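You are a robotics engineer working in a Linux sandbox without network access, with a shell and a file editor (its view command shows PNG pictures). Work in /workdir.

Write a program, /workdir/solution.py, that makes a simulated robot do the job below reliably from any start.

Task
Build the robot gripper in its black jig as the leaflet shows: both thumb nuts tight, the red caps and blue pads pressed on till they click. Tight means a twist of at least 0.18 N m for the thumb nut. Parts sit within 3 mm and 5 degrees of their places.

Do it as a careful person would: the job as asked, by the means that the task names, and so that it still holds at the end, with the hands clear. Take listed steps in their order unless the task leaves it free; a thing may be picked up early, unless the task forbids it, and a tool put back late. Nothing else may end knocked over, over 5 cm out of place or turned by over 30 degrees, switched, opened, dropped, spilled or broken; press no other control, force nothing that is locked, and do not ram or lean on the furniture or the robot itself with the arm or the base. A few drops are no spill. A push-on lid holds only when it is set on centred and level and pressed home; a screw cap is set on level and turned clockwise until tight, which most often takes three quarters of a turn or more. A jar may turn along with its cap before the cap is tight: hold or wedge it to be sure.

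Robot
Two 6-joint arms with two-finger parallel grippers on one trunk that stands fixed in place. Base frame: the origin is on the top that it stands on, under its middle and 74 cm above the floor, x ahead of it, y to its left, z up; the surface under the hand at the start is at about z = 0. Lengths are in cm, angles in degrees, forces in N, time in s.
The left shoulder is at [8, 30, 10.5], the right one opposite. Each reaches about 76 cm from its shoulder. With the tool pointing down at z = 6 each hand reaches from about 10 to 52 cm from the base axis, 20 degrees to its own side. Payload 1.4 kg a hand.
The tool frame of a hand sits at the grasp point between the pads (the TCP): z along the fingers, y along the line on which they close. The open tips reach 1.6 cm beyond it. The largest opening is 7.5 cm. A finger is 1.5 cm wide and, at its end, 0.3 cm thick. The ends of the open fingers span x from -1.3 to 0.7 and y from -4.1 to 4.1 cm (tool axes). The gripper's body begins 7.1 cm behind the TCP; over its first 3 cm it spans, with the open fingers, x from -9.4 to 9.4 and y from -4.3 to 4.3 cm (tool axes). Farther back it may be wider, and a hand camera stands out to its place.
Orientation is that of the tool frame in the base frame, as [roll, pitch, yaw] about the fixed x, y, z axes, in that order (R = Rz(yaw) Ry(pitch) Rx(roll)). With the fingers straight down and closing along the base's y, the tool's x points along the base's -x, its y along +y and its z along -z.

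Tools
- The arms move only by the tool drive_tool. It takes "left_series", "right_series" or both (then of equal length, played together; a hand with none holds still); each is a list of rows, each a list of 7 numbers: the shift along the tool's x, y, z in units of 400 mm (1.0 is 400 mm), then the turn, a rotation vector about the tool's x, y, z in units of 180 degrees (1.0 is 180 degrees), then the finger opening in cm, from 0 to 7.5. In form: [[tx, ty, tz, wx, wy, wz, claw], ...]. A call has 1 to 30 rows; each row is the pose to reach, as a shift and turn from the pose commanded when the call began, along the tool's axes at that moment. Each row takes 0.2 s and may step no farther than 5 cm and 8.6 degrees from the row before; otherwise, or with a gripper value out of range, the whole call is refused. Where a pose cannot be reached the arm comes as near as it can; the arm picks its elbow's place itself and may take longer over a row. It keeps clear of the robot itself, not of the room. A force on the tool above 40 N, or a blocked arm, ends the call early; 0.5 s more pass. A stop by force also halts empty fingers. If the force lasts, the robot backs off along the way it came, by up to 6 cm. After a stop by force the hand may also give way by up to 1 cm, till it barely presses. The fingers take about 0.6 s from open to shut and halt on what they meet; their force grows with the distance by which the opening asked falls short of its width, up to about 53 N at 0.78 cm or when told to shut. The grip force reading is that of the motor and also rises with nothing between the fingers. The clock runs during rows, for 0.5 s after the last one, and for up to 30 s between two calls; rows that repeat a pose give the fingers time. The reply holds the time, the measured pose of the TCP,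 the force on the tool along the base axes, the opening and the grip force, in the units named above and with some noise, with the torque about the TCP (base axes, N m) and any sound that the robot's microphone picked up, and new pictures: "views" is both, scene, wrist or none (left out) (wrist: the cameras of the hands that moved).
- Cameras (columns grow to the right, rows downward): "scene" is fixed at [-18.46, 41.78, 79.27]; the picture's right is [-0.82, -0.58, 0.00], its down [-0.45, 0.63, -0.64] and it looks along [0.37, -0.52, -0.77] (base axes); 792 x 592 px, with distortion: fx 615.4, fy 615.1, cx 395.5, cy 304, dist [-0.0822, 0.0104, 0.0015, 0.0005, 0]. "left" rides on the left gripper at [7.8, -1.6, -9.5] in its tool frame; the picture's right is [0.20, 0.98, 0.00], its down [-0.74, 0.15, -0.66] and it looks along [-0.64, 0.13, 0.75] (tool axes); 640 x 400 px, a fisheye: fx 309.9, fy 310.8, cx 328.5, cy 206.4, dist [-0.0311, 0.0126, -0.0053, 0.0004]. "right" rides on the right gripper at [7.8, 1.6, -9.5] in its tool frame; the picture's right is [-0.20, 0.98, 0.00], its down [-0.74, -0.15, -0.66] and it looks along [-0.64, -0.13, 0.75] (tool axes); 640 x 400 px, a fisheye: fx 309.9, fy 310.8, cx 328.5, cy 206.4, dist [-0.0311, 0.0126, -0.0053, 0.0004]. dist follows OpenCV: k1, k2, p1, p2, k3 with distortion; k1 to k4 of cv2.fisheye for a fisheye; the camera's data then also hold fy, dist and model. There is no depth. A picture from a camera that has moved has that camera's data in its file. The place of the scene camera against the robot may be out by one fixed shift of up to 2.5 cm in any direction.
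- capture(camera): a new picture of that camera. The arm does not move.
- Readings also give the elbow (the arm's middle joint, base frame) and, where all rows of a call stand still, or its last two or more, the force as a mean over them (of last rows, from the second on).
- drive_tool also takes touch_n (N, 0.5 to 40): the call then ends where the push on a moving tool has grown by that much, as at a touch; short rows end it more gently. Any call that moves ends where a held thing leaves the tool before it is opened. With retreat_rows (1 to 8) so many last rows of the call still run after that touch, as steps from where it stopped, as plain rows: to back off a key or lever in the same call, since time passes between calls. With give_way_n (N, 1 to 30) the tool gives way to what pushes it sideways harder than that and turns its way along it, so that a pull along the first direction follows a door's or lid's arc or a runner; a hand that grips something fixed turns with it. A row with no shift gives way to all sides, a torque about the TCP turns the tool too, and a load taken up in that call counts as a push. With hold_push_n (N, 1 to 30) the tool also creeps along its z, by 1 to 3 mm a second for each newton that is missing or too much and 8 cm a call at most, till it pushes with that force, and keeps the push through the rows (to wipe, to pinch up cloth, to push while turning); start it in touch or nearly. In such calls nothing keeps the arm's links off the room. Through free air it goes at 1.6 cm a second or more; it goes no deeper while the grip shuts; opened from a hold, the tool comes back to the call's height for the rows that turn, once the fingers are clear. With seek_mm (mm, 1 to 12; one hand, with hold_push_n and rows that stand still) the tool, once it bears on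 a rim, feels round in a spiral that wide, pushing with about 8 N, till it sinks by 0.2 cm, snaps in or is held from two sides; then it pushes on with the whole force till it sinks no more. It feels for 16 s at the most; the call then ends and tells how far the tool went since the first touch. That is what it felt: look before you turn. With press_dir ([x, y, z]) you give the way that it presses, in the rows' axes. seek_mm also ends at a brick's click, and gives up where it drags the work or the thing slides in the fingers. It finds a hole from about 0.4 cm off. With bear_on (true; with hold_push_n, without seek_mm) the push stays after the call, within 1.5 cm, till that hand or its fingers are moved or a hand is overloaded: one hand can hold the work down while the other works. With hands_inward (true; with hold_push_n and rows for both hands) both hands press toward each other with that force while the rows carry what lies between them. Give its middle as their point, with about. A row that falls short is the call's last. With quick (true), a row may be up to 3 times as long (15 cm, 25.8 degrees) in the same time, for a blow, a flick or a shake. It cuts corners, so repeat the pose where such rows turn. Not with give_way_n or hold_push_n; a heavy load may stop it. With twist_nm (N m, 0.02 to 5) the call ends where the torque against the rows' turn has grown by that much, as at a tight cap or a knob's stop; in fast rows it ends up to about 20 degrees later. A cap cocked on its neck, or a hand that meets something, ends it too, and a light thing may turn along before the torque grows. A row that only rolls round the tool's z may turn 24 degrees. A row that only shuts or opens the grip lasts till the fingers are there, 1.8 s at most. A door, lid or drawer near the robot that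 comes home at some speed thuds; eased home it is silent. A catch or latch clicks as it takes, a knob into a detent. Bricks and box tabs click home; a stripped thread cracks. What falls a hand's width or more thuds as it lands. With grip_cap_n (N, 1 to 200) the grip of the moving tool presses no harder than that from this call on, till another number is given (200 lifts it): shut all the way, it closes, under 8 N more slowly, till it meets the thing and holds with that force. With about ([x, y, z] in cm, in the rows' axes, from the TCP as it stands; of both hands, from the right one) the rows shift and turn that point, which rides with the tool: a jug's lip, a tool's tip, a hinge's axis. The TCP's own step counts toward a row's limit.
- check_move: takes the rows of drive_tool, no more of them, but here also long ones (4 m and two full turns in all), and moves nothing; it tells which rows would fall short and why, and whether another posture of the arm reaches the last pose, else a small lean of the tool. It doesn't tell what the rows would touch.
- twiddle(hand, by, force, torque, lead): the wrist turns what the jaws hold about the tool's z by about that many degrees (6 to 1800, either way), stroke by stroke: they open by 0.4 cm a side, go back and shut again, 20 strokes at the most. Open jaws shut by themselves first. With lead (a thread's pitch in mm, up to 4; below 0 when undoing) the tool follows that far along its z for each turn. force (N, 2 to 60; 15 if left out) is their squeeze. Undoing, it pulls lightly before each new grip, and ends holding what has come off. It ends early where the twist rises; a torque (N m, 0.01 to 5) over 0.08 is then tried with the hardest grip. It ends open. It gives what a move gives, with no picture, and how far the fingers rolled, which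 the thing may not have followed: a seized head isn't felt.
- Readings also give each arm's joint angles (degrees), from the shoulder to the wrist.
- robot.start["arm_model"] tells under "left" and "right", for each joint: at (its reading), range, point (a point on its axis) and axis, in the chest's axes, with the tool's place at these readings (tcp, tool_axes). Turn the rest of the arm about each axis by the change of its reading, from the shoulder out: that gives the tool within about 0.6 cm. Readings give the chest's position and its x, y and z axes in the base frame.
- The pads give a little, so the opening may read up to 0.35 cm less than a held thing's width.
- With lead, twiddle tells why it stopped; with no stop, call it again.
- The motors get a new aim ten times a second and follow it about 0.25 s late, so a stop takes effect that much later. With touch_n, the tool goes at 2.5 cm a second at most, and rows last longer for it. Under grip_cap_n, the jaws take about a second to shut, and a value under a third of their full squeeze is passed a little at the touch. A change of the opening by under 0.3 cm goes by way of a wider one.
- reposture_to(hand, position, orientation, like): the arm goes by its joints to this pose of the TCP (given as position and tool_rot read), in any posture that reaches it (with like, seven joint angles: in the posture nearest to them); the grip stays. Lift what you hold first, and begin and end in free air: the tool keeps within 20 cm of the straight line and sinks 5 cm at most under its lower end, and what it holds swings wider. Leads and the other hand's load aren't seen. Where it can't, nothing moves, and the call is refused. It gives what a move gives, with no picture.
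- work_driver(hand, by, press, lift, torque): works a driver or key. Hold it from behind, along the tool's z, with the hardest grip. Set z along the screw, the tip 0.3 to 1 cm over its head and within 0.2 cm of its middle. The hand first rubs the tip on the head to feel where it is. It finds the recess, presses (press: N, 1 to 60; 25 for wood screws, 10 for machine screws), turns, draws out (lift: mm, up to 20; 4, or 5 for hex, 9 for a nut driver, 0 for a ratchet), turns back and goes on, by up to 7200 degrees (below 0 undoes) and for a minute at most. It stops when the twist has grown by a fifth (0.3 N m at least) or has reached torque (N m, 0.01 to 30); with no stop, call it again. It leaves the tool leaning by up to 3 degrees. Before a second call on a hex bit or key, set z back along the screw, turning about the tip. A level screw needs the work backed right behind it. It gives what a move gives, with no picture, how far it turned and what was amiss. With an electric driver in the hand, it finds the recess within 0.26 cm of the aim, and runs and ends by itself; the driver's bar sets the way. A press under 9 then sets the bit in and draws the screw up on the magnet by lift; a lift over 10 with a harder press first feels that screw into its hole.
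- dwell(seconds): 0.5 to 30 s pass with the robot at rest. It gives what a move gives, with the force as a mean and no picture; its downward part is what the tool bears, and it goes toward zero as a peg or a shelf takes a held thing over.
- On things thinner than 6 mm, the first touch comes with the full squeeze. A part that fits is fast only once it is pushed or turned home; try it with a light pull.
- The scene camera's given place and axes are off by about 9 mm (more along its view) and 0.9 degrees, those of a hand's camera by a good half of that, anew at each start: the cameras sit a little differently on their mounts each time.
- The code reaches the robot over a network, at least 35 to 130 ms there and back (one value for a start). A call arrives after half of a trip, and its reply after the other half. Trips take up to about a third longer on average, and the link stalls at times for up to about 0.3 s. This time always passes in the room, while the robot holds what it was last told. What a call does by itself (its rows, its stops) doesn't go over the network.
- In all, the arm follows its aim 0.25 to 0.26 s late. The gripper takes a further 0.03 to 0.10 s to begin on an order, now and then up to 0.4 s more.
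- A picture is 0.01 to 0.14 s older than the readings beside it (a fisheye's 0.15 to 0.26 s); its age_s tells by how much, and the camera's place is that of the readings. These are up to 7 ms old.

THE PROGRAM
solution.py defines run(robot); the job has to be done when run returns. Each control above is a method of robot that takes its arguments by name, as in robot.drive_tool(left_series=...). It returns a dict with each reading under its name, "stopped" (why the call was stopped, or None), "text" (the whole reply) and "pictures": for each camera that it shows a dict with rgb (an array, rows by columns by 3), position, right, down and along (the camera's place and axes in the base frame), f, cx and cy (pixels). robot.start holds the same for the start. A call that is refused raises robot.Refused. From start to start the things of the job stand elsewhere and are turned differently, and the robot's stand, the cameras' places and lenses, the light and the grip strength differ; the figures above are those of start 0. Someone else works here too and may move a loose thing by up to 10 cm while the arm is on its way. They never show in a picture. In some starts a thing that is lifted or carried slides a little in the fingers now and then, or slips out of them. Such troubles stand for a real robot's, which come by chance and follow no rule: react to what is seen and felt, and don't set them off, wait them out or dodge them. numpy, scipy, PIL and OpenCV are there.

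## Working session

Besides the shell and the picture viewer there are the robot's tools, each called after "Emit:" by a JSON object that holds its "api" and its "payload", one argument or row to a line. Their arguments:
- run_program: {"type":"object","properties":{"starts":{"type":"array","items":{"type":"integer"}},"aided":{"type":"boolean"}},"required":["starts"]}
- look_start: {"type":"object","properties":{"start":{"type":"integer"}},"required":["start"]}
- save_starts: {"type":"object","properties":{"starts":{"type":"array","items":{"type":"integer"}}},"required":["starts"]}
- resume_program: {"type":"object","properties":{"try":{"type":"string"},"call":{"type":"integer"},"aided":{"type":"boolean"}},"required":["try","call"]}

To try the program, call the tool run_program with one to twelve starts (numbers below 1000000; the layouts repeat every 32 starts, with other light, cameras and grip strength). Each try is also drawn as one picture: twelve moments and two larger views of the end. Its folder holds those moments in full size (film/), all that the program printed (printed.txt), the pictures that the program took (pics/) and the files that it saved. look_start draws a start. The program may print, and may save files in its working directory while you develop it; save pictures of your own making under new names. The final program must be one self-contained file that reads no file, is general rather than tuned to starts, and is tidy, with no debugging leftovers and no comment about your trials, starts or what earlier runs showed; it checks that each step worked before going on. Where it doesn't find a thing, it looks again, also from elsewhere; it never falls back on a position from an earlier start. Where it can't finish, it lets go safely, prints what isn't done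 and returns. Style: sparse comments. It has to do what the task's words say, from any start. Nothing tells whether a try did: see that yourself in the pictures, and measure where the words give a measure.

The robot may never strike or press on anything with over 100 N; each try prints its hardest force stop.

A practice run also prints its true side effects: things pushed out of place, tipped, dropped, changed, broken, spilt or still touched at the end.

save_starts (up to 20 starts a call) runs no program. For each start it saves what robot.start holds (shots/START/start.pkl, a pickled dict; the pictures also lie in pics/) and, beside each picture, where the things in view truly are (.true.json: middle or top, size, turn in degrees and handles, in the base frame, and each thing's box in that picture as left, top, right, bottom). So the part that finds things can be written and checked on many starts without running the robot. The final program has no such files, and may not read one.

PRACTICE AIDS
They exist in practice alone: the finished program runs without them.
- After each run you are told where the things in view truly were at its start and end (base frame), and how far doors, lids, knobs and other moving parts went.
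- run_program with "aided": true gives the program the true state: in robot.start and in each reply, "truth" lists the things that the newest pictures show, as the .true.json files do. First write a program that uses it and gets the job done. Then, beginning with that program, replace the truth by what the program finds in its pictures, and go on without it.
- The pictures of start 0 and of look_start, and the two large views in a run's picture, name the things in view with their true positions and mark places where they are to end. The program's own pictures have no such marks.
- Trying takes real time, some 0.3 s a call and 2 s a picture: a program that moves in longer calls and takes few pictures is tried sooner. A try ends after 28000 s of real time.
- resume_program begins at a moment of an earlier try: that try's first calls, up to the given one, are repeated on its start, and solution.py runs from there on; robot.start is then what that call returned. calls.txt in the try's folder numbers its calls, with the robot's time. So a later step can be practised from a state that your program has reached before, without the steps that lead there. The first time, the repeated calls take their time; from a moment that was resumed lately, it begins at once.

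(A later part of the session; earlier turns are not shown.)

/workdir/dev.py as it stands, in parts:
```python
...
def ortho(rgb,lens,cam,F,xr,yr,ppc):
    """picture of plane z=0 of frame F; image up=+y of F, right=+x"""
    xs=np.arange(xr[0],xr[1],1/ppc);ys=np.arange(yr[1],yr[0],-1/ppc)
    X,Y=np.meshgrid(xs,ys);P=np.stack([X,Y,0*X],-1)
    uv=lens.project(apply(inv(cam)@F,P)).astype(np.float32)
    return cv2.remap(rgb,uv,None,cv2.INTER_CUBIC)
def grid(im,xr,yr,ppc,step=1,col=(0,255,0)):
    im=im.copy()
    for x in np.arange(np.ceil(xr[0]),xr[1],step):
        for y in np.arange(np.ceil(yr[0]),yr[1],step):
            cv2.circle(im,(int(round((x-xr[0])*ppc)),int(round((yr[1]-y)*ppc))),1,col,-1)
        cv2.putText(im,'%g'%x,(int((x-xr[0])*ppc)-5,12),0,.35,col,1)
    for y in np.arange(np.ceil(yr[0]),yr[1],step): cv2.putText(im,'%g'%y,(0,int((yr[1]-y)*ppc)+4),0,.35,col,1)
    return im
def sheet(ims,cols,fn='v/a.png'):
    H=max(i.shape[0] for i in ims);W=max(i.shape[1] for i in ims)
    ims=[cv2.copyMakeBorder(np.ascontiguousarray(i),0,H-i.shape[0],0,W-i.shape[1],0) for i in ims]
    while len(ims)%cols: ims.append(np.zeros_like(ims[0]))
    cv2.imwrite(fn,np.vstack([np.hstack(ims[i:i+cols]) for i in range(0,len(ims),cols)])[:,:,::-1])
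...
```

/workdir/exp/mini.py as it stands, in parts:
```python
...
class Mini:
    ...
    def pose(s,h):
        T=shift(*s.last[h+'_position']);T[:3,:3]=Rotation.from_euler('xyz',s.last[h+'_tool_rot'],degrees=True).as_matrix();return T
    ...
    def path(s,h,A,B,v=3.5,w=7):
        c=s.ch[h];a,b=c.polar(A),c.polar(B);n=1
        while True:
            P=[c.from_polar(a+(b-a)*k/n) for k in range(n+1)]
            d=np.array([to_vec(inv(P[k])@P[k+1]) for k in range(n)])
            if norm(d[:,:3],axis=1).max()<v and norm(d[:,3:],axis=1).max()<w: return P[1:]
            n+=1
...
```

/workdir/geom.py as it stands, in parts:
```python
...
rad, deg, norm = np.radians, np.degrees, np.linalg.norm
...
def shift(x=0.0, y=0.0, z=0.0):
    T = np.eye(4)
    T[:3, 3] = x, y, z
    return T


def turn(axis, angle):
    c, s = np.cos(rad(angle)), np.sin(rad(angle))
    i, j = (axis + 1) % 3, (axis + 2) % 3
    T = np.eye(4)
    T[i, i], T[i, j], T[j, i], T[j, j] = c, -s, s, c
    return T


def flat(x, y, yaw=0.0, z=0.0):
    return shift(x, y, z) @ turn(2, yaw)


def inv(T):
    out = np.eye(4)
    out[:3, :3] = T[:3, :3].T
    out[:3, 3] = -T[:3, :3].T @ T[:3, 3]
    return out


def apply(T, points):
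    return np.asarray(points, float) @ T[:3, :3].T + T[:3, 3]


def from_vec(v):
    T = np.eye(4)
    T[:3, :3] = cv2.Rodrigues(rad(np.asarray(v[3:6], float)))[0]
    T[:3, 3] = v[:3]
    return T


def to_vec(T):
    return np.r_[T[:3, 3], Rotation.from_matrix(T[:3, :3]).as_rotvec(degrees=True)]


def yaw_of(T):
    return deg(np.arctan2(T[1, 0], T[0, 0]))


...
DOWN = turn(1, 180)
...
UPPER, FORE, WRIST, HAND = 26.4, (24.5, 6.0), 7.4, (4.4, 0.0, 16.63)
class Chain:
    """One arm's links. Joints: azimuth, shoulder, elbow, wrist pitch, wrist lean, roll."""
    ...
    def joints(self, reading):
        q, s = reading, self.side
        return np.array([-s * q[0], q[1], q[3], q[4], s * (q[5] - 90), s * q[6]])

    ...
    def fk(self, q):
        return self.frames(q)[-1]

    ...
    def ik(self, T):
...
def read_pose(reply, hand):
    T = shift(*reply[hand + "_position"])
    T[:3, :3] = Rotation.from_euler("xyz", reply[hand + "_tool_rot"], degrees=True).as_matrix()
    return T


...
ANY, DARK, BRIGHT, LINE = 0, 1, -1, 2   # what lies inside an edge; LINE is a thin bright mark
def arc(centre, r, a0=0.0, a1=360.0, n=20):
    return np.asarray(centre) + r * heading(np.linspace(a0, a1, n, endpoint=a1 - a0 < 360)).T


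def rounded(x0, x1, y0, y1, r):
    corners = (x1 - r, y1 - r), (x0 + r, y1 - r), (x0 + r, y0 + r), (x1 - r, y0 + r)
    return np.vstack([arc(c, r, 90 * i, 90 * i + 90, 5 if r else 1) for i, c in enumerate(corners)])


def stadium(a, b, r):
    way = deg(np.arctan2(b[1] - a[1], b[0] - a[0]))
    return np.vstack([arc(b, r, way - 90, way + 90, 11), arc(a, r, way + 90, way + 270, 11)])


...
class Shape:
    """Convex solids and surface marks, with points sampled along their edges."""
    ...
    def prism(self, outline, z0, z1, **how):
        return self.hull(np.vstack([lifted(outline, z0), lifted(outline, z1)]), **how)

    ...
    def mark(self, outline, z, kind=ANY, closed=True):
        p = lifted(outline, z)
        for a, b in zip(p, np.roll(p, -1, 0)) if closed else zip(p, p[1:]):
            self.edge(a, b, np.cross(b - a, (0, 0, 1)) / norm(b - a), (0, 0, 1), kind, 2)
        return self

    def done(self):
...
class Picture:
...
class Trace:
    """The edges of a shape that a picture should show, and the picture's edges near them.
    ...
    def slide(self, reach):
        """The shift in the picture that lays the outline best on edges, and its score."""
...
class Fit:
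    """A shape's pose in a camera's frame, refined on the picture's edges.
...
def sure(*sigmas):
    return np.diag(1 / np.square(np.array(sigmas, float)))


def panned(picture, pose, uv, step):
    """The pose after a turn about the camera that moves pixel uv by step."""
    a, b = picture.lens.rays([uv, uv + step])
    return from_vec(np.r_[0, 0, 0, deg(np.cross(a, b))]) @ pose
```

```bash
cd /workdir; cat > src/e_calib.py <<'E'


# ---------------------------------------------------------------- calibration

JIG_TOP = 0.8
MASSES = ((1, (0, 0, 13), 1.0), (2, (12, 0, 6), 0.9), (3, (2, 0, -5), 0.4), (5, (0, 0, -5), 1.05))
AXES = 2, 1, 1, 1, 0, 2


def twists(frames, axes, T):
    """How a turn of one degree about each of these axes moves T, in T's own frame."""
    a = np.array([f[:3, k] for f, k in zip(frames, axes)])
    arm = T[:3, 3] - np.array([f[:3, 3] for f in frames])
    return np.c_[rad(np.cross(a, arm)) @ T[:3, :3], a @ T[:3, :3]].T


def carried(A, B):
    """Turns a small move of frame A into the move of B, which rides on it (each in its own frame)."""
    return np.c_[np.r_[B[:3, :3].T @ A[:3, :3], np.zeros((3, 3))], twists([A] * 3, range(3), B)]


class Calibration:
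    """Finds the jig's place, and each arm's joint offsets, sag, play and camera mount.

    Parameters of an arm: 6 offsets, 3 sags, 6 plays, 6 for the mount; then the jig's x, y and yaw.
    """

    MEAN = np.r_[np.zeros(6), 0.0, 0.0, 0.0, np.zeros(6), np.zeros(6)]
    SIGMA = np.r_[2.5, 2, 2, 4, 3, 3, 0.3, 0.3, 0.3, [0.1] * 6, 0.6, 0.6, 0.6, 1, 1, 1]
    LOOSE = np.array([0.07, 0.05, 0.05, 0.1, 0.1, 0.1])

    def __init__(self, chains, mounts):
        self.chains, self.nominal = chains, mounts
        self.mean = np.r_[self.MEAN, self.MEAN, 0, 0, 0]
        self.prior = sure(*self.SIGMA, *self.SIGMA, 3, 3, 5)
        self.x, self.cov = self.mean.copy(), np.linalg.inv(self.prior)
        self.sights = []

    def expect_jig(self, pose):
        self.x[42:] = self.mean[42:] = *pose[:2, 3], yaw_of(pose)

    @property
    def jig(self):
        return flat(*self.x[42:], JIG_TOP)

    def mount(self, i):
        return self.nominal[i] @ from_vec(self.x[21 * i + 15:21 * i + 21])

    def terms(self, i, q, lash):
        frames = self.chains[i].frames(q)
        sag = np.zeros((6, 3))
        for link, centre, mass in MASSES:
            for j in range(1, min(link, 3) + 1):
                lever = (apply(frames[link], centre) - frames[j][:3, 3]) @ frames[0][:3, 0]
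                sag[j, j - 1] += 0.0981 * mass * lever
        return np.c_[np.eye(6), sag, np.diag(lash)]

    def error(self, i, q, lash):
        return self.terms(i, q, lash) @ self.x[21 * i:21 * i + 15]

    def tool(self, i, q, lash):
        return self.chains[i].fk(q + self.error(i, q, lash))

    def jacobians(self, i, q, terms, seen):
        """Where a thing seen from the camera lies, and how joints and parameters move it."""
        frames = self.chains[i].frames(q + terms @ self.x[21 * i:21 * i + 15])
        camera = frames[-1] @ self.mount(i)
        place = camera @ seen
        by_joint = twists(frames[:6], AXES, place)
        J = np.zeros((6, 45))
        J[:, 21 * i:21 * i + 21] = np.c_[by_joint @ terms, carried(camera, place)]
        return place, by_joint, J

    def doubt(self, i, q, lash, seen, on_jig=False):
        """Covariance of a thing's place in the camera's frame, as the arm's model gives it."""
        place, by_joint, J = self.jacobians(i, q, self.terms(i, q, lash), seen)
        if on_jig:
            J[:, 42:] = -self.by_jig(place)
        return J @ self.cov @ J.T + (by_joint * self.LOOSE ** 2) @ by_joint.T + 1e-4 * np.eye(6)

    def by_jig(self, place):
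        return carried(shift(*self.jig[:3, 3]), place)[:, [0, 1, 5]]

    def add(self, what, i, q, lash, fit):
        """`what` was seen: the jig, the hand's own fingers, or a thing lying on the table."""
        cov = np.linalg.inv(fit.info + 1e-3 * np.eye(6)) + np.diag([1e-4] * 3 + [1e-3] * 3)
        self.sights.append((what, i, q, self.terms(i, q, lash), fit.pose, cov))

    def solve(self, rounds=1):
        for _ in range(rounds):
            H, g = self.prior.copy(), self.prior @ (self.mean - self.x)
            for what, i, q, terms, seen, cov in self.sights:
                place, by_joint, J = self.jacobians(i, q, terms, seen)
                rows = slice(0, 6)
                if what == "fingers":
                    J[:, 21 * i:21 * i + 15] = 0
                    gap = to_vec(inv(self.mount(i) @ seen))
                else:
                    cov = cov + (by_joint * self.LOOSE ** 2) @ by_joint.T
                    if what == "jig":
                        J[:, 42:] = -self.by_jig(place)
                        gap = to_vec(inv(place) @ self.jig)
                    else:
                        rows = slice(2, 5)
                        gap = to_vec(inv(place) @ flat(*place[:2, 3], yaw_of(place)))
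                J, gap, W = J[rows], gap[rows], np.linalg.inv(cov[rows, rows])
                spread = np.linalg.inv(cov[rows, rows] + J @ self.cov @ J.T)
                W /= 1 + gap @ spread @ gap / 25
                H += J.T @ W @ J
                g += J.T @ W @ gap
            self.cov = np.linalg.inv(H)
            self.x = self.x + self.cov @ g
E
cat > src/d_models.py <<'E'


# ---------------------------------------------------------------- the kit

def jig_shape():
    s = Shape(0.3)
    s.prism(rounded(-9.477, 9.477, -10.722, 10.722, 0.66), -0.83, 0, kind=DARK, crease=False)
    for m in (1, -1):
        s.mark(rounded(m * 3.734 - 0.851, m * 3.734 + 0.851, 2.52, 9.4, 0.31), 0, LINE)
        s.mark(stadium((m * 3.738, 1.682), (m * 6.846, 0.495), 0.947), 0, LINE)
        for y in (-9.57, 9.57):
            s.mark(arc((m * 8.322, y), 0.458, n=12), 0.27, BRIGHT)
    s.mark(np.array([(-1.2, -8.3), (-1.2, -9.043), (1.2, -9.043), (1.2, -8.3)]), 0, LINE, False)
    return s.done()
E
cat src/[a-e]_*.py > geom.py
cat > cal1.py <<'E'
from dev import *
import sys
HS=('left','right')
def load(run):
    st,log=pickle.load(open(f'runs/{run}/log.pkl','rb'))
    out=[];ch=[Chain(1),Chain(-1)]
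    for i,h in enumerate(HS):
        V=[(tag,C,r) for tag,hh,C,r in log if hh==h]
        a=np.percentile(np.array([r['pictures'][h]['rgb'].mean(2) for t,C,r in V if r.get('pictures') and r[h+'_grip_width']>7]),97,axis=0)
        mask=cv2.dilate(((a<95)&(np.arange(400)[:,None]>120)).astype(np.uint8),np.ones((9,9)))>0
        prev=ch[i].joints(st[h+'_joint angles']);lash=np.zeros(6)
        for tag,C,r in V:
            q=ch[i].ik(read_pose(r,h));lash=np.clip(lash+(q-prev)/.15,-1,1);prev=q
            if not r.get('pictures'): continue
            p=Picture(r['pictures'][h]);p.mask=mask
            def shows(uv,margin=4,p=p):
                ok=Picture.shows(p,uv);i=np.clip(uv.astype(int),0,[639,399]);return ok&~p.mask[i[:,1],i[:,0]]
            p.shows=shows
            out.append(dict(i=i,h=h,tag=tag,pic=p,q=q,lash=lash.copy(),grip=r[h+'_grip_width'],t=r['time']))
    return out
def nominal():
    M=[]
    for s in (1,-1):
        T=shift(7.8,-1.6*s,-9.4);T[:3,:3]=Rotation.from_matrix(np.array([[.2028*s,.9792,0],np.cross([-.6433,.1333*s,.7539],[.2028*s,.9792,0]),[-.6433,.1333*s,.7539]]).T).as_matrix();M.append(T)
    return M
def calib(V,S=jig_shape(),tags=('view',)):
    cal=Calibration([Chain(1),Chain(-1)],nominal());cal.expect_jig(flat(33,-2.6,-92))
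    for v in V:
        if v['tag'] not in tags: continue
        p=v['pic'];i=v['i'];P0=inv(cal.tool(i,v['q'],v['lash'])@cal.mount(i))@cal.jig
        if sum(s[1]==i for s in cal.sights)<3:
            best=None
            for dz in (-2,0,2):
                for yaw in (-6,-3,0,3,6):
                    P=P0@flat(0,0,yaw,dz);t=Trace(p,S,P,every=3);d,sc=t.slide(60)
                    if best is None or sc>best[0]: best=(sc,panned(p,P,t.uv.mean(0),d))
            P0=best[1];p.maps=None
        f=Fit(p,S,P0,sure(2,2,2,4,4,4),reaches=(12,8,5,3));v['fit']=f
        if f.support>.7: cal.add('jig',i,v['q'],v['lash'],f);cal.solve(2)
    cal.solve(3)
    for v in V: v['tool']=cal.tool(v['i'],v['q'],v['lash']);v['cam']=v['tool']@cal.mount(v['i'])
    return cal
if __name__=='__main__':
  for run in sys.argv[1:]:
    V=load(run);cal=calib(V)
    print(run,len(cal.sights),cal.x[42:])
    for i in (0,1):
        x=cal.x[21*i:];print(' off',x[:6],'sag',x[6:9],'lash',x[9:15],'mount',x[15:21])
        E=np.array([to_vec(inv(v['cam']@v['fit'].pose)@cal.jig) for v in V if v['i']==i and 'fit' in v and v['fit'].support>.7]);print('   res',E.std(0))
    S0=list(cal.sights)
    for sc in (.99,.995,1,1.005,1.01):
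        cal.sights=[(a,b,c,d,shift(*(P[:3,3]*(sc-1)))@P,e) for a,b,c,d,P,e in S0];cal.solve(3)
        print(sc,'%.3f'%np.sqrt(np.mean([norm(to_vec(inv(cal.jacobians(b,c,d,P)[0])@cal.jig)[:3])**2 for a,b,c,d,P,e in cal.sights])),end='; ')
    print()
E
python3 cal1.py 007_start9 007_start105 006_start9 006_start41 006_start73
```

```text
007_start9 24 [ 34.08  -5.43 -93.19]
 off [-2.92 -0.59  0.56 -5.64  0.74  0.99] sag [ 0.12 -0.23  0.22] lash [-0.07 -0.03 -0.04 -0.05 -0.07  0.01] mount [-0.2  -0.19  0.11  0.06 -0.04 -0.01]
   res [0.06 0.05 0.08 0.09 0.13 0.09]
 off [-3.02  0.04  0.16  0.32  0.58  3.5 ] sag [0.02 0.13 0.38] lash [-0.13 -0.09 -0.09 -0.06 -0.06 -0.03] mount [-0.31  0.53 -0.23 -0.95 -0.1  -0.35]
   res [0.04 0.04 0.06 0.13 0.11 0.09]
0.99 0.104; 0.995 0.100; 1 0.099; 1.005 0.100; 1.01 0.104; 
007_start105 24 [ 34.03  -5.43 -93.2 ]
 off [-2.95 -0.68  0.26 -5.64  0.78  1.12] sag [ 0.12 -0.16  0.31] lash [-0.11 -0.05 -0.04 -0.04 -0.04  0.01] mount [ 0.12 -0.28  0.33 -0.7   0.24 -0.06]
   res [0.05 0.06 0.07 0.08 0.11 0.08]
 off [-2.96 -0.04  0.03  0.65  0.57  3.29] sag [0.02 0.11 0.55] lash [-0.11 -0.04 -0.01 -0.04 -0.05 -0.02] mount [ 0.18  0.47 -0.05 -0.08  0.46 -0.2 ]
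   res [0.04 0.04 0.03 0.12 0.13 0.09]
0.99 0.097; 0.995 0.091; 1 0.088; 1.005 0.088; 1.01 0.090; 
006_start9 52 [ 34.18  -5.5  -93.28]
 off [-2.82 -0.12 -2.01 -5.78  0.67  0.82] sag [0.08 0.28 0.12] lash [-0.09 -0.04  0.03 -0.02 -0.03 -0.05] mount [-0.18 -0.13  0.06  0.14 -0.06 -0.02]
   res [0.04 0.04 0.07 0.11 0.13 0.09]
 off [-3.24  0.88 -0.35  1.01  0.62  3.58] sag [-0.06  0.07  0.67] lash [-0.15  0.04  0.04 -0.04 -0.06 -0.03] mount [-0.31  0.35  0.   -0.98 -0.17 -0.41]
   res [0.04 0.05 0.04 0.13 0.11 0.08]
0.99 0.103; 0.995 0.092; 1 0.086; 1.005 0.084; 1.01 0.087; 
006_start41 52 [ 34.16  -5.47 -93.31]
 off [-2.81 -0.27 -2.24 -5.93  0.65  0.87] sag [0.1  0.37 0.14] lash [-0.1  -0.05 -0.    0.01 -0.05 -0.03] mount [-0.21  0.14  0.47 -0.27  0.07  0.07]
   res [0.05 0.04 0.09 0.12 0.15 0.1 ]
 off [-3.2   0.81  0.05  1.04  0.63  3.45] sag [-0.05 -0.02  0.62] lash [-0.13  0.03  0.04 -0.06 -0.05 -0.02] mount [-0.18  0.29  0.6  -0.27  0.69  0.27]
   res [0.04 0.05 0.04 0.13 0.12 0.1 ]
0.99 0.106; 0.995 0.098; 1 0.094; 1.005 0.094; 1.01 0.100; 
006_start73 52 [ 34.18  -5.56 -93.3 ]
 off [-2.86 -0.09 -2.25 -5.69  0.65  0.68] sag [0.09 0.29 0.18] lash [-0.08 -0.05  0.02 -0.01 -0.05 -0.04] mount [-0.49  0.56  0.72 -0.41 -0.23  0.04]
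   res [0.05 0.05 0.07 0.12 0.15 0.08]
 off [-3.29  0.67  0.27  0.93  0.6   3.8 ] sag [-0.05 -0.03  0.7 ] lash [-0.13  0.04  0.06 -0.04 -0.04 -0.03] mount [-0.01 -0.69 -0.28 -0.22  0.31 -0.31]
   res [0.04 0.05 0.03 0.15 0.11 0.06]
0.99 0.103; 0.995 0.093; 1 0.087; 1.005 0.086; 1.01 0.091; 
```

```bash
cd /workdir; cat > prep.py <<'E'
from cal1 import *
out=[]
for run in ('007_start9','007_start105'):
    V=load(run);cal=calib(V)
    for v in V:
        p=v['pic'];del p.shows;p.maps=None;v['run']=run;v['mount']=cal.mount(v['i']);v.pop('fit',None);v['jig']=cal.jig
    out+=V
pickle.dump(out,open('views.pkl','wb'))
E
python3 prep.py; python3 - <<'E'
from dev import *
V=pickle.load(open('views.pkl','rb'))
ims=[]
def o(tag,F,xr,yr,ppc,idx):
    W=[v for v in V if v['tag']==tag]
    for k in idx:
        v=W[k];ims.append(grid(ortho(v['pic'].rgb,v['pic'].lens,v['cam'],F,xr,yr,ppc),xr,yr,ppc))
o('palm',flat(14.6,-2.1,-151,1.5),(-8,8),(-5,5),38,(0,2,4,6,8,12))
o('finger',flat(40.5,13.8,-107+90,1.2),(-8,8),(-5,5),38,(0,2,4,6,8,12))
sheet(ims,3)
E
```

```text
(no output)
```

View /workdir/v/a.png

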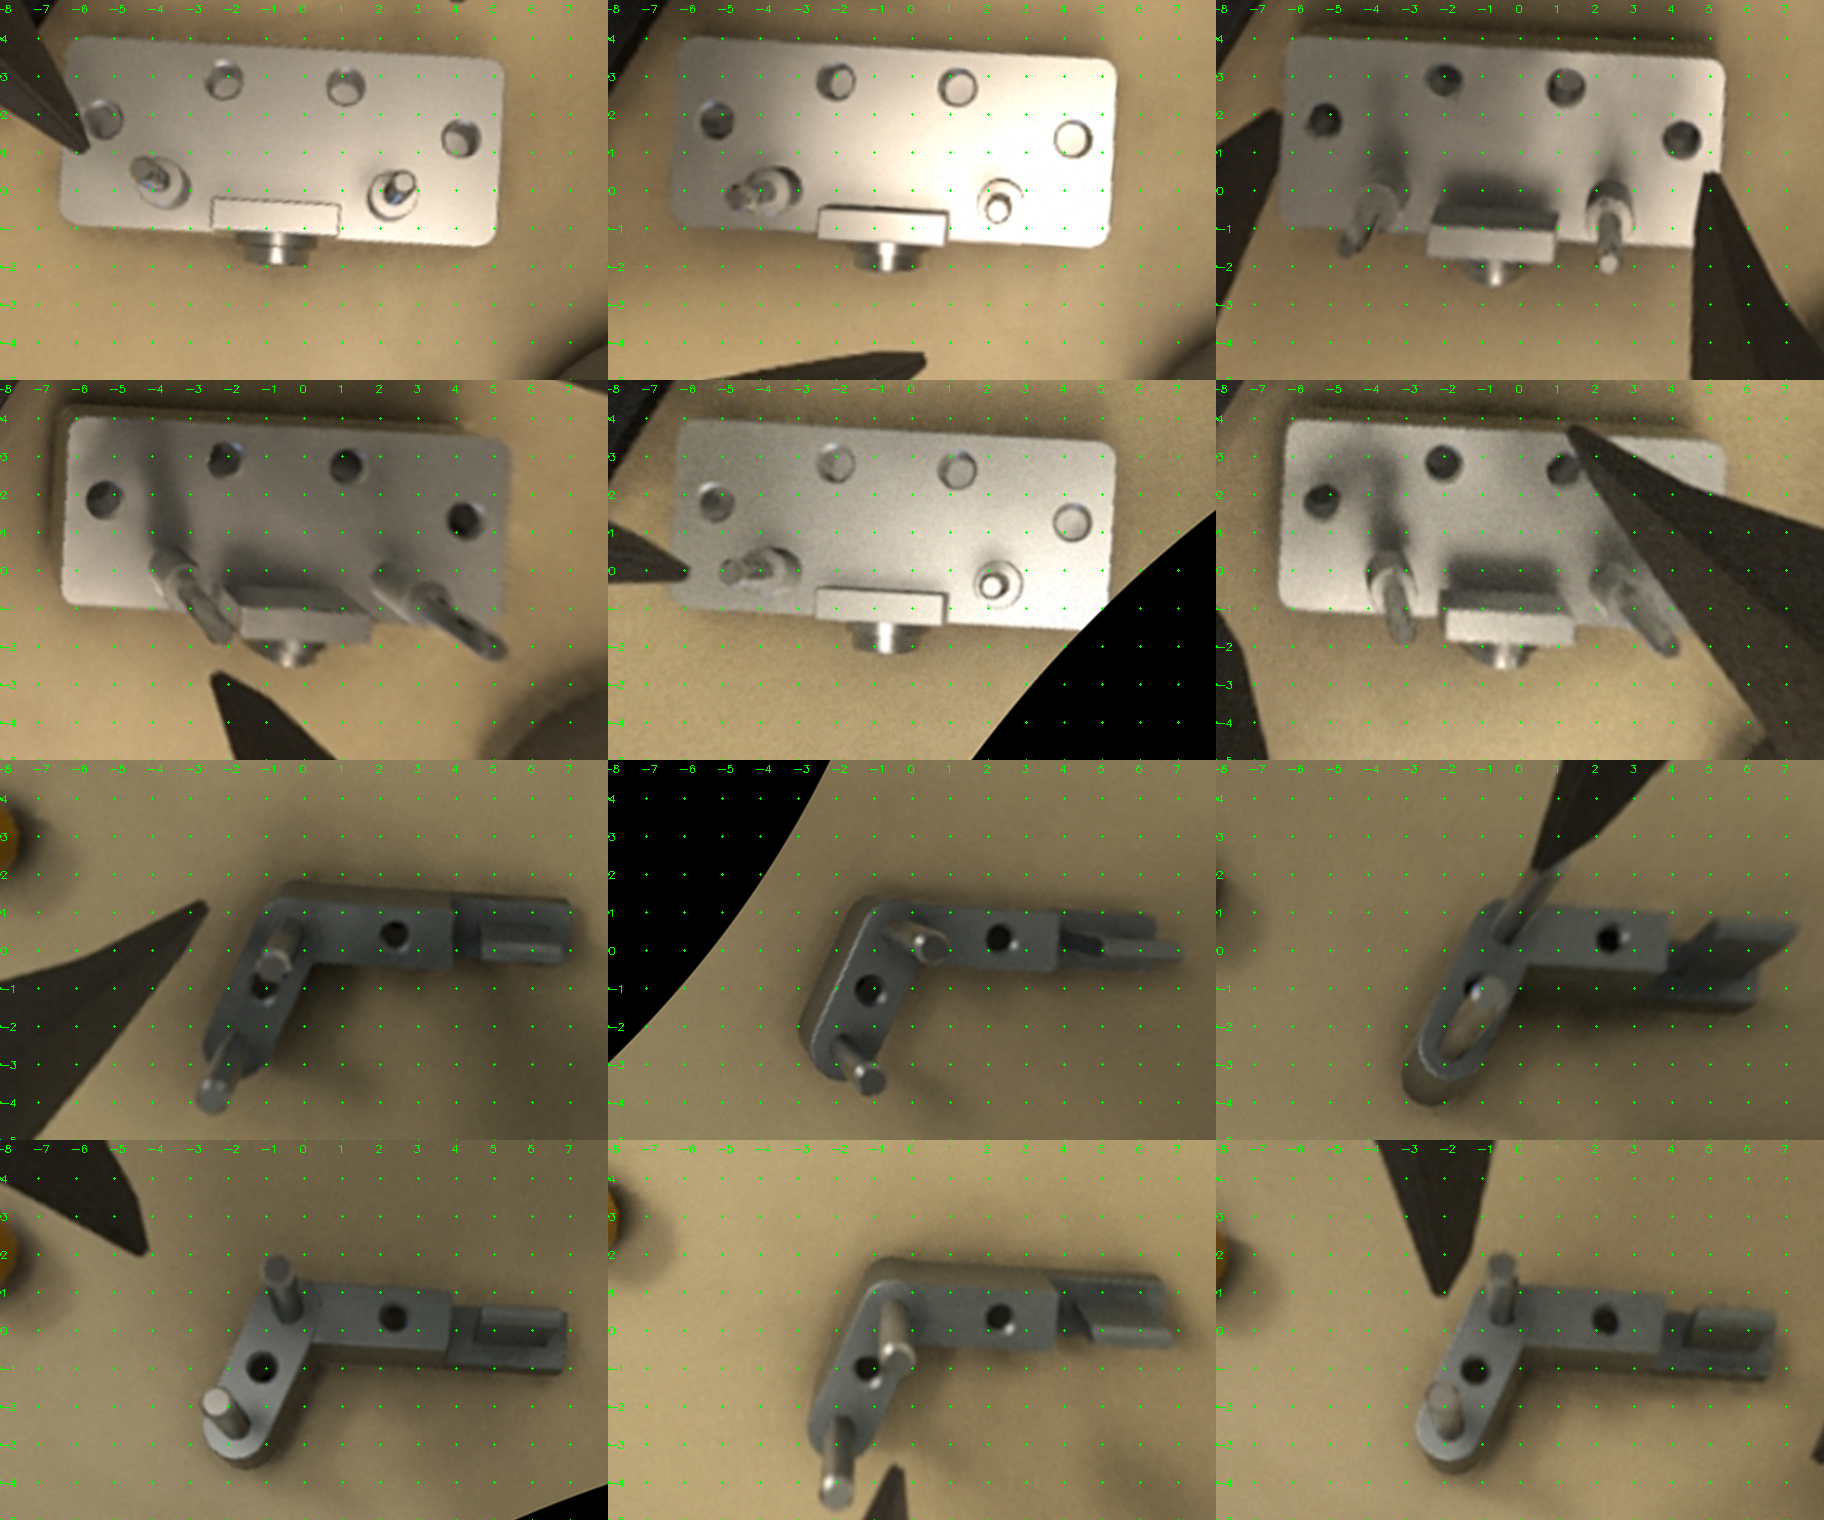

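```bash
cd /workdir; cat > kinfit2.py <<'E'
from dev import *
from scipy.optimize import least_squares
import os
from cal1 import *
if not os.path.exists('jigobs.pkl'):
    O={}
    for run in ('007_start9','006_start9','006_start41','006_start73','007_start105'):
        V=load(run);cal=calib(V)
        O[run]=[(v['i'],v['q'],v['lash'],v['fit'].pose,cal.terms(v['i'],v['q'],v['lash'])) for v in V if 'fit' in v and v['fit'].support>.7]
    pickle.dump(O,open('jigobs.pkl','wb'))
O=pickle.load(open('jigobs.pkl','rb'));M=nominal()
def fk(c,q,e):
    T=shift(*c.base)@from_vec(e[0])@turn(2,q[0])
    T=T@shift(2)@from_vec(e[1])@turn(1,q[1])
    T=T@shift(z=UPPER)@from_vec(e[2])@turn(1,q[2]-90)
    T=T@shift(FORE[0],0,FORE[1])@from_vec(e[3])@turn(1,q[3]-90)
    T=T@shift(z=-WRIST)@from_vec(e[4])@turn(0,q[4])@from_vec(e[5])@turn(2,q[5])
    return T@DOWN@shift(*HAND)
groups={'none':[],'basez':[2],'basetilt':[3,4],'bz+tilt':[2,3,4],'j2':[6,7,9,11],'j3':[14,15,17],'j4':[18,21,23],'j5':[24,25,26,29],'j6':[30,31,34],'all':[2,3,4,6,7,9,11,14,15,17,18,21,23,24,25,26,29,30,31,34]}
for i in (0,1):
    c=Chain(1-2*i);D=[(k,o) for k,runs in enumerate((('007_start9','006_start9'),('006_start41',),('006_start73',),('007_start105',))) for r in runs for o in O[r] if o[0]==i]
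    for name,idx in groups.items():
        def res(x,raw=False):
            e=np.zeros(36);e[idx]=x[42:];e=e.reshape(6,6);J=flat(34+x[39],-5+x[40],-92,.8);o=[]
            X=[M[i]@from_vec(x[15+6*k:21+6*k]) for k in range(4)]
            for k,(_,q,lash,P,terms) in D:
                o.append(to_vec(inv(fk(c,q+terms@x[:15],e)@X[k]@P)@J))
            o=np.array(o)
            return o if raw else np.r_[(o/[.04,.04,.04,.1,.1,.1]).ravel(),x/4]
        x=least_squares(res,np.zeros(42+len(idx)),max_nfev=5).x
        print(i,name.ljust(8),res(x,1).std(0)*10,x[:9],x[39:41],x[42:])
E
python3 kinfit2.py
```

```text
0 none     [0.47 0.51 0.78 0.84 1.27 0.91] [-1.48 -0.7  -0.99 -5.97  0.7   0.66  0.11  0.18  0.3 ] [0.89 0.28] []
0 basez    [0.47 0.51 0.78 0.84 1.27 0.91] [-1.48 -0.75 -1.02 -5.93  0.7   0.66  0.11  0.18  0.29] [0.89 0.28] [-0.03]
0 basetilt [0.35 0.43 0.27 0.77 1.06 0.89] [-1.64 -0.05  0.61 -6.08  0.03  0.87  0.07 -0.11  0.56] [0.67 0.14] [ 0.18 -0.86]
0 bz+tilt  [0.35 0.44 0.27 0.77 1.03 0.9 ] [-1.64 -0.2   0.56 -5.93  0.03  0.87  0.08 -0.11  0.53] [0.64 0.17] [-0.11  0.15 -0.88]
0 j2       [0.46 0.44 0.78 0.87 1.26 0.87] [-0.73 -0.88 -0.74 -6.    0.16  0.7   0.12  0.16  0.32] [0.95 0.22] [ 0.13  0.09  0.55 -0.73]
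0 j3       [0.46 0.48 0.78 0.78 1.17 0.89] [-1.84 -0.73 -0.96 -5.97  0.48  0.64  0.11  0.18  0.31] [0.87 0.26] [ 0.   -0.02  0.46]
0 j4       [0.47 0.51 0.76 0.84 1.31 0.83] [-1.49 -0.53 -1.17 -6.    0.45  0.66  0.1   0.21  0.26] [0.87 0.34] [-0.1   0.23  0.11]
0 j5       [0.48 0.52 0.77 0.81 1.24 0.9 ] [-1.62 -1.04 -1.15 -5.78  0.71  0.63  0.13  0.22  0.36] [0.92 0.34] [ 0.03  0.15 -0.16  0.18]
0 j6       [0.41 0.49 0.53 0.8  1.34 0.92] [-1.55 -0.62  0.31 -6.15  0.76  0.69  0.08 -0.04  0.48] [0.67 0.07] [ 0.07 -0.3   0.08]
0 all      [0.35 0.42 0.26 0.7  0.89 0.75] [-0.84 -0.75  0.74 -6.06  0.    0.88  0.12 -0.07  0.71] [0.77 0.12] [ 0.05  0.05 -1.04  0.16 -0.04 -0.26 -0.84 -0.08  0.07  0.21  0.03  0.08 -0.05  0.05 -0.05 -0.23 -0.04  0.05  0.01  0.2 ]
1 none     [0.38 0.43 0.49 1.11 1.12 0.83] [-2.15 -0.35  1.16  0.79  0.58  3.34  0.04 -0.12  1.09] [-0.39 -0.1 ] []
1 basez    [0.38 0.29 0.46 1.11 1.09 0.84] [-2.17 -1.2   1.55  1.58  0.58  3.35  0.08 -0.26  0.99] [-0.52 -0.23] [-0.6]
1 basetilt [0.36 0.37 0.39 1.04 0.93 0.71] [-2.08  0.29  0.41  0.82  1.06  3.29  0.05  0.    0.96] [-0.45  0.05] [ 0.07 -0.75]
1 bz+tilt  [0.31 0.26 0.36 1.01 0.86 0.72] [-2.1  -0.41  0.83  1.6   1.02  3.3   0.09 -0.14  0.87] [-0.58 -0.09] [-0.6   0.18 -0.82]
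1 j2       [0.37 0.33 0.5  1.11 1.17 0.66] [-1.08 -0.11  0.64  0.85  1.19  3.35  0.03 -0.06  1.02] [-0.48  0.  ] [-0.06 -0.04 -0.62 -1.08]
1 j3       [0.33 0.42 0.46 1.09 1.08 0.85] [-2.13 -0.87  1.57  0.93  0.52  3.34  0.07 -0.19  1.16] [-0.54 -0.22] [-0.23  0.06 -0.  ]
1 j4       [0.42 0.41 0.49 1.04 1.12 0.75] [-2.06 -0.59  1.06  0.86  0.81  3.38  0.06 -0.09  1.07] [-0.36 -0.01] [ 0.13 -0.16 -0.21]
1 j5       [0.3  0.35 0.45 1.07 1.12 0.84] [-2.1  -1.06  1.9   1.38  0.58  3.4   0.08 -0.33  1.47] [-0.7  -0.21] [-0.16  0.1  -0.57 -0.13]
1 j6       [0.34 0.41 0.41 1.09 1.14 0.83] [-2.17 -0.05  1.4   0.81  0.57  3.35  0.03 -0.24  1.19] [-0.53 -0.04] [-0.18  0.17  0.06]
1 all      [0.28 0.24 0.36 0.88 0.84 0.69] [-0.98 -1.    1.95  1.54  0.94  3.34  0.12 -0.31  1.24] [-0.51 -0.03] [-0.43  0.29 -0.79  0.3  -0.17 -0.35 -0.97 -0.01  0.2   0.2   0.05  0.11 -0.09 -0.06 -0.15 -0.26 -0.17 -0.06  0.02  0.13]
```

```bash
cd /workdir && ls && wc -l src/*.py exp/*.py *.py && cat src/a_geom.py src/b_cam.py
```

```text
cal1.py
dev.py
exp
geom.py
jigba.py
jigba2.py
jigba3.py
jigfit.pkl
jigobs.pkl
jigposes.pkl
kinfit.py
kinfit2.py
mm.py
mont.py
pics
prep.py
runs
shots
solution.py
src
start0
t1.py
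v
views.pkl
  135 src/a_geom.py
   56 src/b_cam.py
  239 src/c_edges.py
   14 src/d_models.py
  112 src/e_calib.py
   34 exp/e1.py
   37 exp/e2.py
   30 exp/mini.py
   54 cal1.py
   34 dev.py
  556 geom.py
   19 jigba.py
   32 jigba2.py
   23 jigba3.py
   42 kinfit.py
   31 kinfit2.py
   14 mm.py
   13 mont.py
    8 prep.py
  202 solution.py
   30 t1.py
 1715 total
import cv2
import numpy as np
from scipy import ndimage
from scipy.spatial import ConvexHull
from scipy.spatial.transform import Rotation

rad, deg, norm = np.radians, np.degrees, np.linalg.norm


# ---------------------------------------------------------------- poses (cm, degrees)

def shift(x=0.0, y=0.0, z=0.0):
    T = np.eye(4)
    T[:3, 3] = x, y, z
    return T


def turn(axis, angle):
    c, s = np.cos(rad(angle)), np.sin(rad(angle))
    i, j = (axis + 1) % 3, (axis + 2) % 3
    T = np.eye(4)
    T[i, i], T[i, j], T[j, i], T[j, j] = c, -s, s, c
    return T


def flat(x, y, yaw=0.0, z=0.0):
    return shift(x, y, z) @ turn(2, yaw)


def inv(T):
    out = np.eye(4)
    out[:3, :3] = T[:3, :3].T
    out[:3, 3] = -T[:3, :3].T @ T[:3, 3]
    return out


def apply(T, points):
    return np.asarray(points, float) @ T[:3, :3].T + T[:3, 3]


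def from_vec(v):
    T = np.eye(4)
    T[:3, :3] = cv2.Rodrigues(rad(np.asarray(v[3:6], float)))[0]
    T[:3, 3] = v[:3]
    return T


def to_vec(T):
    return np.r_[T[:3, 3], Rotation.from_matrix(T[:3, :3]).as_rotvec(degrees=True)]


def yaw_of(T):
    return deg(np.arctan2(T[1, 0], T[0, 0]))


def tilt_of(T):
    return deg(np.arccos(min(1.0, abs(T[2, 2]))))


def wrap(angle, period=360.0):
    return (angle + period / 2) % period - period / 2


def heading(angle):
    return np.array([np.cos(rad(angle)), np.sin(rad(angle))])


DOWN = turn(1, 180)


def tool_pose(p, yaw, pitch=0.0, roll=0.0):
    """Fingers down; the camera looks towards `yaw`, and `pitch` swings the fingers that way."""
    return shift(*p) @ turn(2, yaw) @ turn(1, -pitch) @ turn(0, roll) @ DOWN


# ---------------------------------------------------------------- arm kinematics

UPPER, FORE, WRIST, HAND = 26.4, (24.5, 6.0), 7.4, (4.4, 0.0, 16.63)


class Chain:
    """One arm's links. Joints: azimuth, shoulder, elbow, wrist pitch, wrist lean, roll."""

    def __init__(self, side):
        self.side = side
        self.base = np.array([6.0, 30.0 * side, 10.5])
        swing = sorted((148.0 * side, -173.0 * side))
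        self.low = np.array([swing[0], -88, 2, -88, -88, -118.0])
        self.high = np.array([swing[1], 118, 175, 88, 88, 118.0])

    def joints(self, reading):
        q, s = reading, self.side
        return np.array([-s * q[0], q[1], q[3], q[4], s * (q[5] - 90), s * q[6]])

    def frames(self, q):
        f1 = shift(*self.base) @ turn(2, q[0])
        f2 = f1 @ shift(2) @ turn(1, q[1])
        f3 = f2 @ shift(z=UPPER) @ turn(1, q[2] - 90)
        f4 = f3 @ shift(FORE[0], 0, FORE[1]) @ turn(1, q[3] - 90)
        f5 = f4 @ shift(z=-WRIST) @ turn(0, q[4])
        f6 = f5 @ turn(2, q[5])
        return f1, f2, f3, f4, f5, f6, f6 @ DOWN @ shift(*HAND)

    def fk(self, q):
        return self.frames(q)[-1]

    def polar(self, T):
        """Azimuth, radius and height of the wrist, and the tool's pitch, lean and roll."""
        p = T[:3, 3] - T[:3, :3] @ HAND - self.base
        azimuth = deg(np.arctan2(p[1], p[0]))
        R = turn(2, -azimuth) @ T @ DOWN
        return np.array([azimuth, np.hypot(p[0], p[1]), p[2], deg(np.arctan2(R[0, 2], R[2, 2])),
                         -deg(np.arcsin(np.clip(R[1, 2], -1, 1))), deg(np.arctan2(R[1, 0], R[1, 1]))])

    def from_polar(self, c):
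        return (shift(*self.base) @ turn(2, c[0]) @ shift(c[1], 0, c[2]) @ turn(1, c[3])
                @ turn(0, c[4]) @ turn(2, c[5]) @ DOWN @ shift(*HAND))

    def ik(self, T):
        azimuth, r, z, pitch, lean, roll = self.polar(T)
        r, z = r - 2 + WRIST * np.sin(rad(pitch)), z + WRIST * np.cos(rad(pitch))
        fore, d = np.hypot(*FORE), np.hypot(r, z)
        if not 5 < d < UPPER + fore:
            return None
        shoulder = deg(np.arctan2(r, z) - np.arccos((UPPER ** 2 + d * d - fore ** 2) / (2 * UPPER * d)))
        bend = 180 - deg(np.arccos((UPPER ** 2 + fore ** 2 - d * d) / (2 * UPPER * fore)))
        elbow = bend + deg(np.arctan2(FORE[1], FORE[0]))
        return np.array([azimuth, shoulder, elbow, pitch + 180 - shoulder - elbow, lean, roll])

    def slack(self, T):
        """Degrees left to the nearest joint limit or to a stretched elbow."""
        q = self.ik(T)
        if q is None:
            return -90.0
        return min((q - self.low).min(), (self.high - q).min(), q[2] - 26)


# ---------------------------------------------------------------- cameras

class Lens:
    def __init__(self, picture):
        self.f = np.array([picture["f"], picture["fy"]])
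        self.c = np.array([picture["cx"], picture["cy"]])
        self.k = np.asarray(picture["dist"], float)
        self.fisheye = picture["model"] == "fisheye"
        self.size = picture["rgb"].shape[1::-1]

    def project(self, p):
        x, y, z = p[..., 0], p[..., 1], p[..., 2]
        k = self.k
        if self.fisheye:
            r = np.hypot(x, y) + 1e-9
            t = np.minimum(np.arctan2(r, z), 1.6)
            s = t * t
            g = t * (1 + s * (k[0] + s * (k[1] + s * (k[2] + s * k[3])))) / r
            return np.stack([x * g, y * g], -1) * self.f + self.c
        z = np.maximum(z, 1e-3)
        x, y = x / z, y / z
        s = np.minimum(x * x + y * y, 1.5)
        g = 1 + s * (k[0] + s * (k[1] + s * k[4]))
        return np.stack([x * g + 2 * k[2] * x * y + k[3] * (s + 2 * x * x),
                         y * g + 2 * k[3] * x * y + k[2] * (s + 2 * y * y)], -1) * self.f + self.c

    def rays(self, pixels):
        pixels = np.asarray(pixels, float)
        K = np.array([[self.f[0], 0, self.c[0]], [0, self.f[1], self.c[1]], [0, 0, 1]])
        undo = cv2.fisheye.undistortPoints if self.fisheye else cv2.undistortPoints
        xy = undo(pixels.reshape(-1, 1, 2), K, self.k).reshape(pixels.shape)
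        d = np.concatenate([xy, np.ones_like(xy[..., :1])], -1)
        return d / norm(d, axis=-1, keepdims=True)


def given_pose(picture):
    T = shift(*picture["position"])
    axes = np.array([picture["right"], picture["down"], picture["along"]], float).T
    T[:3, :3] = Rotation.from_matrix(axes).as_matrix()
    return T


def read_pose(reply, hand):
    T = shift(*reply[hand + "_position"])
    T[:3, :3] = Rotation.from_euler("xyz", reply[hand + "_tool_rot"], degrees=True).as_matrix()
    return T


def sample(image, pixels):
    p = pixels.reshape(-1, 2).astype(np.float32)
    n = len(p)
    p = np.vstack([p, np.zeros((-n % 512, 2), np.float32)]).reshape(-1, 512, 2)
    out = cv2.remap(image, p, None, cv2.INTER_LINEAR, borderMode=cv2.BORDER_REPLICATE)
    return out.reshape(-1, *image.shape[2:])[:n].reshape(pixels.shape[:-1] + image.shape[2:])
```

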